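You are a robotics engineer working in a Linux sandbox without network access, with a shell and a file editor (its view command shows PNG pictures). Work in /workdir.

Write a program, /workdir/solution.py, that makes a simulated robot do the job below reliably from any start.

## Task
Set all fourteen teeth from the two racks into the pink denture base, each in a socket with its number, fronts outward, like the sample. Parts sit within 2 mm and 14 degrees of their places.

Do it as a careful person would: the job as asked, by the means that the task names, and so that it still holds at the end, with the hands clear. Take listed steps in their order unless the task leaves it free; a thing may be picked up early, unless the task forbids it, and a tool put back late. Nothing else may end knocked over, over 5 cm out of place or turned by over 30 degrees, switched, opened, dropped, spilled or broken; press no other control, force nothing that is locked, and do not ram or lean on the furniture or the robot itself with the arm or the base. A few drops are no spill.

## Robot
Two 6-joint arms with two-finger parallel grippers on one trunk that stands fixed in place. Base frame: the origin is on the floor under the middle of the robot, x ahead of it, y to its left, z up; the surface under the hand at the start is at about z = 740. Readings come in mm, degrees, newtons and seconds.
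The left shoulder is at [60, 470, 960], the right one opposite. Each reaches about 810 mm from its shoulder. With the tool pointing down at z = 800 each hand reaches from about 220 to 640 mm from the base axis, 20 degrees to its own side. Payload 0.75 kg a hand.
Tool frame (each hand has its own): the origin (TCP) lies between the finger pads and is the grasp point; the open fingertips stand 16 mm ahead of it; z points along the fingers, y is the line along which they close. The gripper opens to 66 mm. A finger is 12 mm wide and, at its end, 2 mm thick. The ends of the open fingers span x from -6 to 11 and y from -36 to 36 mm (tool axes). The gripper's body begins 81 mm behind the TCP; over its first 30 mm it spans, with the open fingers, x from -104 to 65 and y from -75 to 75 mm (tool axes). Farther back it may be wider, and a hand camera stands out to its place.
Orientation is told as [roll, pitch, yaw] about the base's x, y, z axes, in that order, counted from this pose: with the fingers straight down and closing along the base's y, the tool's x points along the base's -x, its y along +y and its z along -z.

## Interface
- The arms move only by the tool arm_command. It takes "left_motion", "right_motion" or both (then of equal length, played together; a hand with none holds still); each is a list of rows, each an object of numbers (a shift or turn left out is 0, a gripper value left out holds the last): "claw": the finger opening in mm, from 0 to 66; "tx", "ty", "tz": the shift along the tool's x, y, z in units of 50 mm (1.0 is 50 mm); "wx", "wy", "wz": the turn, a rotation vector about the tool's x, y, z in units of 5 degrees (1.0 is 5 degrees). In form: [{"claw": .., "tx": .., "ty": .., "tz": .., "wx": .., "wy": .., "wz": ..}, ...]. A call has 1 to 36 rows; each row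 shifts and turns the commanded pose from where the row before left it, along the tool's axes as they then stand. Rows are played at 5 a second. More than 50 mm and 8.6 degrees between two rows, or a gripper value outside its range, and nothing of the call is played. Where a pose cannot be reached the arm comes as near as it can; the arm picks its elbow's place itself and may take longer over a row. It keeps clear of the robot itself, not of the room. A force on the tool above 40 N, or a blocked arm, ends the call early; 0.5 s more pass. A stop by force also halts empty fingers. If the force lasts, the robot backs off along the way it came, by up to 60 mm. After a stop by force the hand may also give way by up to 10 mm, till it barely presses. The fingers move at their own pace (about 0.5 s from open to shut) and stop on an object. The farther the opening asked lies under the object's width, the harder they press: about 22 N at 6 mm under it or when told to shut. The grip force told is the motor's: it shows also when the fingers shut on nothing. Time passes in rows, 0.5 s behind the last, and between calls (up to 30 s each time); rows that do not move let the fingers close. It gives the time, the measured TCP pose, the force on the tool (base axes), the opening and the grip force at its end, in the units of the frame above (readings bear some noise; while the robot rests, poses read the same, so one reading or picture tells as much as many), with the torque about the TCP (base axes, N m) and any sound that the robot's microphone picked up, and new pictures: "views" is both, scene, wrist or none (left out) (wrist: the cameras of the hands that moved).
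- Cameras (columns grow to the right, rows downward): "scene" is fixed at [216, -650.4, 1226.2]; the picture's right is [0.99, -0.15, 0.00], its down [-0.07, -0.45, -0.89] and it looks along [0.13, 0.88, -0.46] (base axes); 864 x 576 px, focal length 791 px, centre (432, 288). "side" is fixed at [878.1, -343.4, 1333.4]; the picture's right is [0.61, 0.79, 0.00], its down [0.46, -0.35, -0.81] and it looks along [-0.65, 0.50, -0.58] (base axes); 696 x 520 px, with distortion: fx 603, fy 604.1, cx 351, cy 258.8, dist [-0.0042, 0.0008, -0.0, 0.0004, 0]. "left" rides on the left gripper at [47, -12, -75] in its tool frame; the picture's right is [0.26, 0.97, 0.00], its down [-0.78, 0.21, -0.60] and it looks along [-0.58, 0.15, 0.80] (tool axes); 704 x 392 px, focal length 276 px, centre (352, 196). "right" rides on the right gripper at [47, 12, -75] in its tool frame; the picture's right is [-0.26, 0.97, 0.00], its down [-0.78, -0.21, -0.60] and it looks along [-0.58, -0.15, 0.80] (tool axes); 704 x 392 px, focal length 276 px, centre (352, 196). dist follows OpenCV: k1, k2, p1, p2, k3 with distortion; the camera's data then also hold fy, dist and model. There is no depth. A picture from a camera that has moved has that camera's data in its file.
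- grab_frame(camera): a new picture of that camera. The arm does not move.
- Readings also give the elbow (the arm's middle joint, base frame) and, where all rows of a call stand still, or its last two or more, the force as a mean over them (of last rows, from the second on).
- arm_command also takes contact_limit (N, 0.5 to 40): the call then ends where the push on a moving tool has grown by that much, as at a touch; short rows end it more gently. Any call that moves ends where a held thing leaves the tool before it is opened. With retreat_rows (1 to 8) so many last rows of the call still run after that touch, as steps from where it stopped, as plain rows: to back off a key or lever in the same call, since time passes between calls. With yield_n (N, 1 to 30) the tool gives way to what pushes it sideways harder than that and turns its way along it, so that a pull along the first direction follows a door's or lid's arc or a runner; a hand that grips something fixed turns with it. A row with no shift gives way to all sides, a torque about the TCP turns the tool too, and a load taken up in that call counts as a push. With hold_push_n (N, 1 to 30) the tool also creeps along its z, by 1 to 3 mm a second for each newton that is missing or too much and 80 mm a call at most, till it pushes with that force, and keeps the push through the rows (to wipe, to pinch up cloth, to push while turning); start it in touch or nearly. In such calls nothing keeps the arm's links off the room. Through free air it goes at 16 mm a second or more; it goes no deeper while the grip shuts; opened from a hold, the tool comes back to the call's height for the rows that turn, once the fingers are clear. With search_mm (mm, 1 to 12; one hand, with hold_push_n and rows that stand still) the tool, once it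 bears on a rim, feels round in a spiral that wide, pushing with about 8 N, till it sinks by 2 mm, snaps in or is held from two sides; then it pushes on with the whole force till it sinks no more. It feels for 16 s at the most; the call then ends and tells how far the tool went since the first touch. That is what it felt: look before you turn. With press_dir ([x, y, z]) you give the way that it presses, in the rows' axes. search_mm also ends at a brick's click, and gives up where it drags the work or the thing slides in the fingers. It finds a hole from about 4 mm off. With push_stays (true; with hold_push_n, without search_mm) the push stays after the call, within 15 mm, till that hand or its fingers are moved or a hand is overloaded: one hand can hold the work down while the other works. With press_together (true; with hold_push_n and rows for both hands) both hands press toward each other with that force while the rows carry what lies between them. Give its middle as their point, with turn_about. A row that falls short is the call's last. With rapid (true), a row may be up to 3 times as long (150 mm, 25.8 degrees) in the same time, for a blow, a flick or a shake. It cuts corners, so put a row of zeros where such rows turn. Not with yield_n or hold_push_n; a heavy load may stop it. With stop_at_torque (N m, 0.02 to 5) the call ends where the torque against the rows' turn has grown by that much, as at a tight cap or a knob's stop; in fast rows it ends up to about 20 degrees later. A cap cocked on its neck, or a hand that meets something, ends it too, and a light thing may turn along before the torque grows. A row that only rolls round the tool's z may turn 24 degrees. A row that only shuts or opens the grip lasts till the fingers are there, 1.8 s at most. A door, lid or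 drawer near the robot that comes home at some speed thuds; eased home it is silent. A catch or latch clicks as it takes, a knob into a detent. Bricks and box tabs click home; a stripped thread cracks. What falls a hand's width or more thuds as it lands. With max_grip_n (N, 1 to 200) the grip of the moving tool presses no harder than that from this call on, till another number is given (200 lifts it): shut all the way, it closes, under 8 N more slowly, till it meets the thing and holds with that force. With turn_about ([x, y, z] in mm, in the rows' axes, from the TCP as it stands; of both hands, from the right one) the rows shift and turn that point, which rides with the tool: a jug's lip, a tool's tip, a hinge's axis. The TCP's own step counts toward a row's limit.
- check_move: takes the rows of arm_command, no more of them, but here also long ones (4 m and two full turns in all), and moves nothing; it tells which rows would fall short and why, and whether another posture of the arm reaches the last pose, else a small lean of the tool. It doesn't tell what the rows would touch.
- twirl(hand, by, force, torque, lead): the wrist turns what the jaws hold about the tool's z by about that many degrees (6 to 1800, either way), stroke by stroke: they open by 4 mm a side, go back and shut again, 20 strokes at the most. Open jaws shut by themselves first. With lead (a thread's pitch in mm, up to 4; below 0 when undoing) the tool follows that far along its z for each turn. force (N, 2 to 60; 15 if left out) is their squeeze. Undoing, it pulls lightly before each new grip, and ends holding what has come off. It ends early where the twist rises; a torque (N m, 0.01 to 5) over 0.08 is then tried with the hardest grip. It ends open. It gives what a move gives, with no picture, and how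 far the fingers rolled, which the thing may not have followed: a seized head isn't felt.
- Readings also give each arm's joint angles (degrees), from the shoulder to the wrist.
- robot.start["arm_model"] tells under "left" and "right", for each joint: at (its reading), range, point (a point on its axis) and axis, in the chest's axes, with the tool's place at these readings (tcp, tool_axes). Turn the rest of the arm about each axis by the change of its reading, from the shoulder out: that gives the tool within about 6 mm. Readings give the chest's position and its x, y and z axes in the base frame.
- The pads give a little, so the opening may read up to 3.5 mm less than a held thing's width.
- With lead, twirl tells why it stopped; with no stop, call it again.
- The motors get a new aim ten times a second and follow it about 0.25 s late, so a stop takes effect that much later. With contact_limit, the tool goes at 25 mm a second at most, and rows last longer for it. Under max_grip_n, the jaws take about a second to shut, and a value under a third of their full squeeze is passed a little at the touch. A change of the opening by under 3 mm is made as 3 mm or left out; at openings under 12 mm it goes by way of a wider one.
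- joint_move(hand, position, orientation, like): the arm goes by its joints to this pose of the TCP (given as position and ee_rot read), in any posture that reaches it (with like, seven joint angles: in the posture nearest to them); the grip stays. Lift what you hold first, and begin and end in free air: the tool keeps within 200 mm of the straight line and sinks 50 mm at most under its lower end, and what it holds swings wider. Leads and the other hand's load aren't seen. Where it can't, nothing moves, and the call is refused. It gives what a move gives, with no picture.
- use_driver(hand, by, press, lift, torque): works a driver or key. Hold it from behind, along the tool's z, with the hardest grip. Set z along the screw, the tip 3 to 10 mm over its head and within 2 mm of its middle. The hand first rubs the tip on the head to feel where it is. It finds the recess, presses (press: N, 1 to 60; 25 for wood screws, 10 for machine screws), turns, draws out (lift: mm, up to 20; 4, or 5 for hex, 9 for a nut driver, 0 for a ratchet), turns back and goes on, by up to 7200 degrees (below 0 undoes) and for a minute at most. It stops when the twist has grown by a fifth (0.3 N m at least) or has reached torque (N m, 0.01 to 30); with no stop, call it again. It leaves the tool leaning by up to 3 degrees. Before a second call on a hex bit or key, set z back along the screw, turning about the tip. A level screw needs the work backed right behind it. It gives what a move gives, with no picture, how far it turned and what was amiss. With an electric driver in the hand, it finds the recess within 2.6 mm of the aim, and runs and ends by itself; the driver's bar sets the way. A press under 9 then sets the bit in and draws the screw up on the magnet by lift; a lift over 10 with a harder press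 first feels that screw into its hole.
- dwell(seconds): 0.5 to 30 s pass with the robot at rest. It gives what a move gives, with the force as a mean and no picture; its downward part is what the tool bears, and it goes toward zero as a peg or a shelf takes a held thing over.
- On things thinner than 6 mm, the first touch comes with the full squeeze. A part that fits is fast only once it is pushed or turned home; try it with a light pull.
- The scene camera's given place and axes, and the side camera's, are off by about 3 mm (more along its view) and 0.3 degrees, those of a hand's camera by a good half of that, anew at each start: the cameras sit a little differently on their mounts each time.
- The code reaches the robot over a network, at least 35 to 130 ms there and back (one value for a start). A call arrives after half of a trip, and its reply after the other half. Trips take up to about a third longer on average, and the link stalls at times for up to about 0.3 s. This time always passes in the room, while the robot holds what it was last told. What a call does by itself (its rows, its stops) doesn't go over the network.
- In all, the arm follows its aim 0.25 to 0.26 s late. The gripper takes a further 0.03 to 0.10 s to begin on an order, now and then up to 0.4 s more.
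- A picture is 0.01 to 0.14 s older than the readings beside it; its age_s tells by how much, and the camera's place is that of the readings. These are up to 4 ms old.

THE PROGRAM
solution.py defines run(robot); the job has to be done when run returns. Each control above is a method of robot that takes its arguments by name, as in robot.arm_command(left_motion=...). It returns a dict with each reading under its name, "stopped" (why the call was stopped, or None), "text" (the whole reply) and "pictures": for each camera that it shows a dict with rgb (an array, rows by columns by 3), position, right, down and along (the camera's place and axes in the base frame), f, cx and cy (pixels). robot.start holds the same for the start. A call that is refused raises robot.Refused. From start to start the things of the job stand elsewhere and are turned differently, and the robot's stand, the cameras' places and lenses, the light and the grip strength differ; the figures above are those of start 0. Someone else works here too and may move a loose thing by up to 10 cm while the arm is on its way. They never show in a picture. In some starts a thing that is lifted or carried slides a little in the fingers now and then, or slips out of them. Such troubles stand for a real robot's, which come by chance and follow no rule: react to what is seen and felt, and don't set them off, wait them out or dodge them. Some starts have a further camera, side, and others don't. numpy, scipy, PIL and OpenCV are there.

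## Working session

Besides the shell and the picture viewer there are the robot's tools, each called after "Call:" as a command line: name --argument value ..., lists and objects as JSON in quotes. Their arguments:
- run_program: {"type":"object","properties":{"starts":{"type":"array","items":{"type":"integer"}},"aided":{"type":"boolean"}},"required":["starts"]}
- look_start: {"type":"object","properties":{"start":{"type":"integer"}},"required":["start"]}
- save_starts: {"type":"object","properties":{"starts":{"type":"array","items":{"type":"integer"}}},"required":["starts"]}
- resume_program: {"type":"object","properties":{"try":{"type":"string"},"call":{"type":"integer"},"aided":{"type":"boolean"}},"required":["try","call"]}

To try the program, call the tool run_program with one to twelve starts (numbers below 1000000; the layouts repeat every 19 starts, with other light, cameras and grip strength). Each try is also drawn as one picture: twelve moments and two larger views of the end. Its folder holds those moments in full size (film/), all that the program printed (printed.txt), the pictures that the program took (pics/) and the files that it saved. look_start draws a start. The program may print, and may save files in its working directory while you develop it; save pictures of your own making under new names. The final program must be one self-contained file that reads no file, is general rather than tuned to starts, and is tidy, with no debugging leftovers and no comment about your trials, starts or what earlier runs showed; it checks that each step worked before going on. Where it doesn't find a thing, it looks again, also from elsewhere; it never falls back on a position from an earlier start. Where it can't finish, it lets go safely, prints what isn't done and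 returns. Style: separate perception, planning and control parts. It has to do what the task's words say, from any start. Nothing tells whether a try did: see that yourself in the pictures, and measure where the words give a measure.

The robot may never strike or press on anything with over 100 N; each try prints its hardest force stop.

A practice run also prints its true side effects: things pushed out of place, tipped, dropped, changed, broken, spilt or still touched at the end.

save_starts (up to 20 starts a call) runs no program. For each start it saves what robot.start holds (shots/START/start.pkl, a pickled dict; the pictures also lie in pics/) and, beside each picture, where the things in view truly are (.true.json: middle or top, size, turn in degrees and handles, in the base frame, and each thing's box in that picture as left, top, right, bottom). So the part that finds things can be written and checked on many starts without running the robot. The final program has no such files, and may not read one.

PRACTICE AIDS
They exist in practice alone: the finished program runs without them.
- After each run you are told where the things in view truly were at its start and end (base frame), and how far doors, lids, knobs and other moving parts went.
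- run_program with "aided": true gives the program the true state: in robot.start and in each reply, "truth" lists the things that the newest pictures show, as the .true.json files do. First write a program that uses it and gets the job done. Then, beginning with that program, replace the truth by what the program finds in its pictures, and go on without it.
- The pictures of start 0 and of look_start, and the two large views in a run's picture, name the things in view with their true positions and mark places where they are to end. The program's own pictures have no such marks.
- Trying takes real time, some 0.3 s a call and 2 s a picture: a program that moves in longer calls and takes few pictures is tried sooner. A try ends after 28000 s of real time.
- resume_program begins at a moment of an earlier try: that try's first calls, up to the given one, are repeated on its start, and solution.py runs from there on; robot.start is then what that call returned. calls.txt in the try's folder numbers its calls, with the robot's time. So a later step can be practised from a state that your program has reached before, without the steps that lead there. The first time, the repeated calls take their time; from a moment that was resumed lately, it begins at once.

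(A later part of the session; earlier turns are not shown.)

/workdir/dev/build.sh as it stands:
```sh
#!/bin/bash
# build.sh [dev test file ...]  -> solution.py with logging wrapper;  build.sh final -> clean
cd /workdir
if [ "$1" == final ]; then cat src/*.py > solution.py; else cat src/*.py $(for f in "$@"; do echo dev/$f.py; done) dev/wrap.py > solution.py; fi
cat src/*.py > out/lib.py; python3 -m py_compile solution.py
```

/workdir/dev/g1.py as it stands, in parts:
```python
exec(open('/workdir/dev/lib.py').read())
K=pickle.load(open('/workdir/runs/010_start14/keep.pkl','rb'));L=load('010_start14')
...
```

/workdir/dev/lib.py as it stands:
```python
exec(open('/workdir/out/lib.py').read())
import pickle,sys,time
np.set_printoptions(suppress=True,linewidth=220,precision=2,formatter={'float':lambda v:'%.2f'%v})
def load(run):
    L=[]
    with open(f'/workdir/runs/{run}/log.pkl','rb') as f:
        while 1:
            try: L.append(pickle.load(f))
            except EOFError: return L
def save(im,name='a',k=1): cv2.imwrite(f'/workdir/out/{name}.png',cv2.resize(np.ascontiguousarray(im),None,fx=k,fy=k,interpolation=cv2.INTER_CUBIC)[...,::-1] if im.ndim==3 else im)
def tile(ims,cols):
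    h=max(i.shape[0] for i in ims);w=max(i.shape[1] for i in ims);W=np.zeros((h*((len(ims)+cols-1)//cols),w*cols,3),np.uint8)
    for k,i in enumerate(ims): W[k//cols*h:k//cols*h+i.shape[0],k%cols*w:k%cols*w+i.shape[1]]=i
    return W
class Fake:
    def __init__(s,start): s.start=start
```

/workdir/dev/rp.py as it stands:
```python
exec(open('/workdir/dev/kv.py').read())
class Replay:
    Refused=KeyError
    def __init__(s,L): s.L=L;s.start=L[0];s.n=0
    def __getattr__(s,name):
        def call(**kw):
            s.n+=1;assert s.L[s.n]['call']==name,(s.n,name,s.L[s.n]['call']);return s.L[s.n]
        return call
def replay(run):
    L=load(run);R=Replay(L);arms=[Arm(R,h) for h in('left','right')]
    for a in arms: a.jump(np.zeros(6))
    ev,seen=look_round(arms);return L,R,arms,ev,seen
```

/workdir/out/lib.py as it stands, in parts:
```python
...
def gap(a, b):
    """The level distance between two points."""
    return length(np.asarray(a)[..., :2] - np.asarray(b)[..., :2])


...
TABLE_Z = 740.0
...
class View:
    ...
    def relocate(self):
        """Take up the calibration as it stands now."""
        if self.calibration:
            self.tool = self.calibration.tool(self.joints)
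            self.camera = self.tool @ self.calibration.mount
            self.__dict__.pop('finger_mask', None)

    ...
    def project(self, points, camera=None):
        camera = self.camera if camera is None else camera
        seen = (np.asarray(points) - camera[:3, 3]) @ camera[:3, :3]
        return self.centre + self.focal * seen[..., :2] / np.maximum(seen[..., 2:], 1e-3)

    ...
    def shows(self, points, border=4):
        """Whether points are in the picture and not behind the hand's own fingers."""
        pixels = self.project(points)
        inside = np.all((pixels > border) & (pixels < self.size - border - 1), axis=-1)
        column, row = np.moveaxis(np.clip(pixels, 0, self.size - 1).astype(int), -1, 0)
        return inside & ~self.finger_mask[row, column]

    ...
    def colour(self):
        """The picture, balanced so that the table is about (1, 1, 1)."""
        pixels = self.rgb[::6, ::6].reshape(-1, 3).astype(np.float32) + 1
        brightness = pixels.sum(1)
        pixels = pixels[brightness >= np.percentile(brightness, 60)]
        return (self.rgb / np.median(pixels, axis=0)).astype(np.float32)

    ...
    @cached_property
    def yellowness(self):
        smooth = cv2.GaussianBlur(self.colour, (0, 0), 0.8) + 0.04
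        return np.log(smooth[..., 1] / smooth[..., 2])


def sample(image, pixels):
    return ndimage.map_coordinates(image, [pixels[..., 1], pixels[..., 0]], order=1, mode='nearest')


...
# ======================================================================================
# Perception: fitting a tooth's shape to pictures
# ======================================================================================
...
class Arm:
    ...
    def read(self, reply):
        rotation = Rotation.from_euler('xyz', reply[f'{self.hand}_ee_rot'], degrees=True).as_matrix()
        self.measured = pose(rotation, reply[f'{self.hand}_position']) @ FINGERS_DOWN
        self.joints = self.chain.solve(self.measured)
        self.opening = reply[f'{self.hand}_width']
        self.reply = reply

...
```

View /workdir/out/a.png

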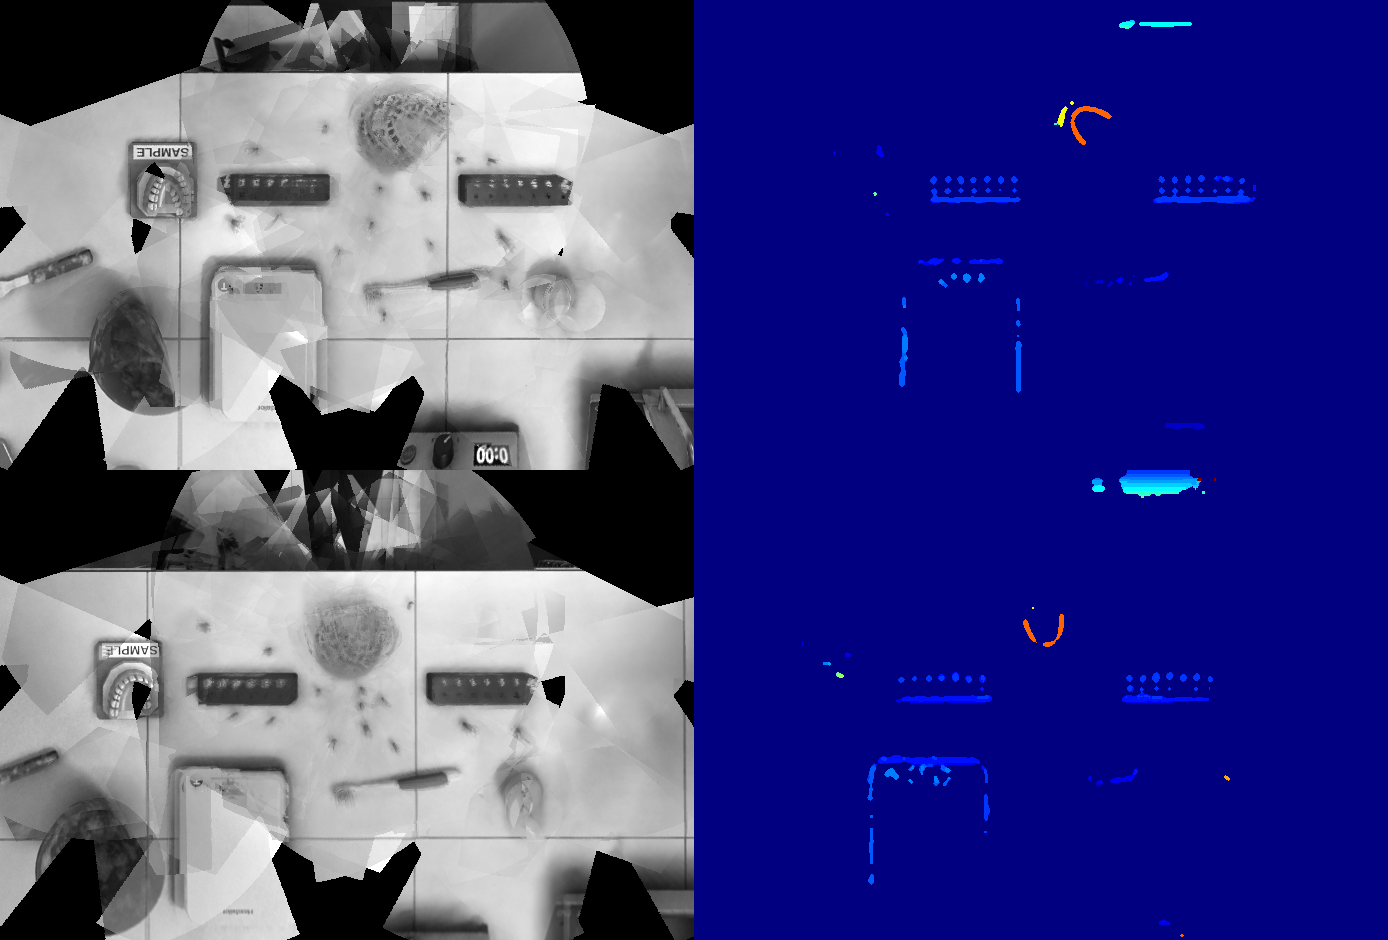

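```bash
cd /workdir; cat > src/g_table.py <<'E'
# ======================================================================================
# Perception: what stands on the table
# ======================================================================================

MAP_CELL = 2.0
MAP_CORNER = np.array([60.0, -560.0, TABLE_Z])
MAP_POINTS = MAP_CORNER + MAP_CELL * np.indices((420, 560, 1))[..., 0].transpose(1, 2, 0)


def disc(radius):
    return cv2.getStructuringElement(cv2.MORPH_ELLIPSE, (2 * radius + 1, 2 * radius + 1))


def map_table(views):
    """Masks over MAP_POINTS of the racks, and of all else that does not look like bare table."""
    layers = []
    for view in views:
        seen = view.shows(MAP_POINTS) & (gap(MAP_POINTS, view.camera[:3, 3]) < 330)
        grey = sample(view.colour.min(2), view.project(MAP_POINTS)) * seen
        table = cv2.morphologyEx(cv2.medianBlur(grey, 5), cv2.MORPH_CLOSE, np.ones((61, 61), np.uint8))
        layers.append(np.where(seen, grey / np.maximum(table, 0.6), np.inf))
    layers = np.sort(layers, axis=0)
    counts = np.isfinite(layers).sum(0)
    shade = np.where(counts > 0, np.take_along_axis(layers, counts[None] // 2 % len(views), 0)[0], 0)
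    shade = cv2.morphologyEx(shade.astype(np.float32), cv2.MORPH_CLOSE, disc(1))
    racks = np.zeros(shade.shape, np.uint8)
    dark = cv2.morphologyEx(cv2.morphologyEx((shade < 0.45).astype(np.uint8), cv2.MORPH_CLOSE, disc(2)), cv2.MORPH_OPEN, disc(5))
    for outline in cv2.findContours(dark, cv2.RETR_LIST, cv2.CHAIN_APPROX_SIMPLE)[0]:
        width, span = np.sort(cv2.minAreaRect(outline)[1]) * MAP_CELL
        if 35 < width < 62 and 135 < span < 185:
            cv2.fillConvexPoly(racks, cv2.convexHull(outline), 1)
    things = (shade < 0.86) & (cv2.dilate(racks, disc(6)) == 0)
    things = cv2.morphologyEx(things.astype(np.uint8), cv2.MORPH_OPEN, disc(3))
    return racks > 0, cv2.morphologyEx(things, cv2.MORPH_CLOSE, disc(12)) > 0, shade


E
dev/build.sh t2; cat > dev/g2.py <<'E'
exec(open('/workdir/dev/rp.py').read())
ims=[]
for run in sys.argv[1:]:
    try: V=pickle.load(open(f'out/V_{run}.pkl','rb'))
    except:
        L,R,arms,ev,seen=replay(run);V=[v for v,_ in seen]
        for v in V:
            for key in('colour','redness','pink','yellowness','finger_mask'): v.__dict__.pop(key,None)
        pickle.dump(V,open(f'out/V_{run}.pkl','wb'))
    t=time.time();racks,things,shade=map_table(V);print(time.time()-t)
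    a=np.dstack([np.clip(shade*220,0,255).astype(np.uint8)]*3);b=a.copy();b[racks,2]=255;b[things,0]=255;b[things,1]//=2
    ims+=[a,b]
save(tile(ims,2))
E
export OMP_NUM_THREADS=1 OPENBLAS_NUM_THREADS=1; python3 dev/g2.py 010_start0 010_start14
```

```text
1.3058216571807861
1.4968242645263672
```

View /workdir/out/a.png

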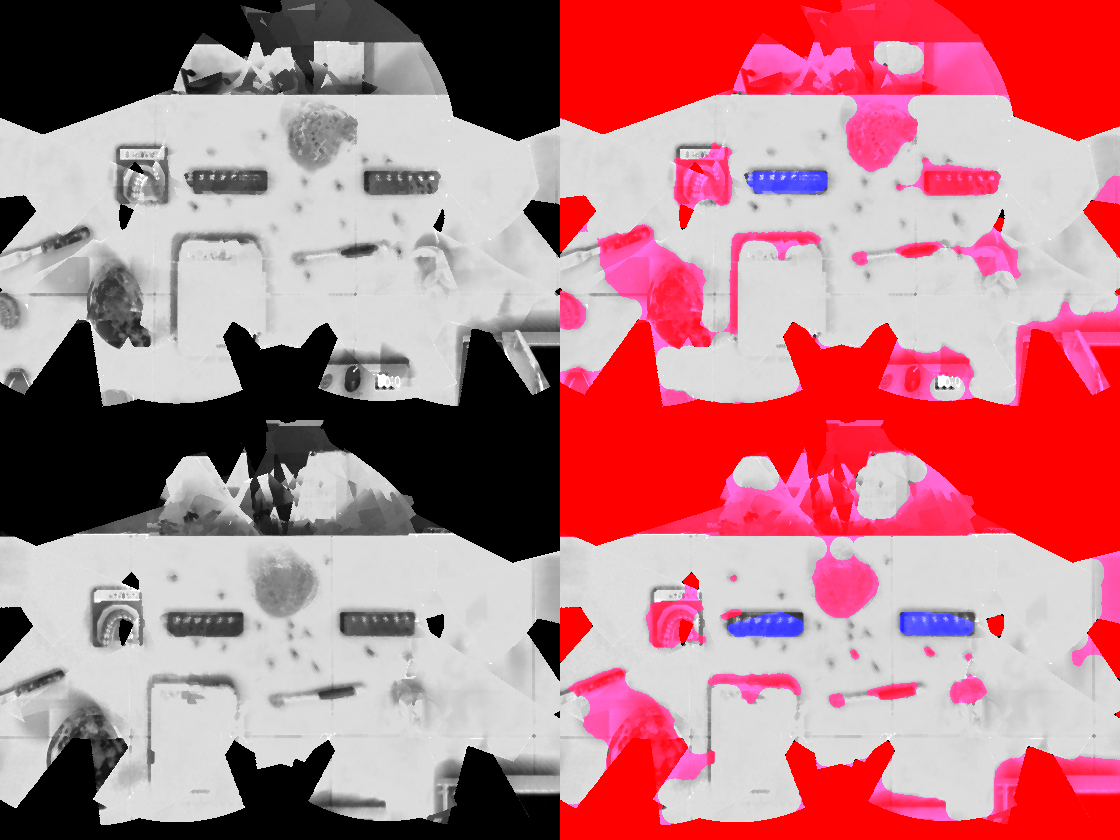

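```bash
cd /workdir; python3 - <<'E'
exec(open('/workdir/dev/lib.py').read())
ims=[]
for i in range(19):
    s=pickle.load(open(f'shots/{i}/start.pkl','rb'));im=cv2.resize(s['pictures']['scene']['rgb'],(480,320),interpolation=cv2.INTER_AREA);im=np.clip(im.astype(float)*190/np.percentile(im,90),0,255).astype(np.uint8);cv2.putText(im,str(i),(5,20),0,.7,(0,255,0),2);ims.append(im)
save(tile(ims,4))
E
```

```text
(no output)
```

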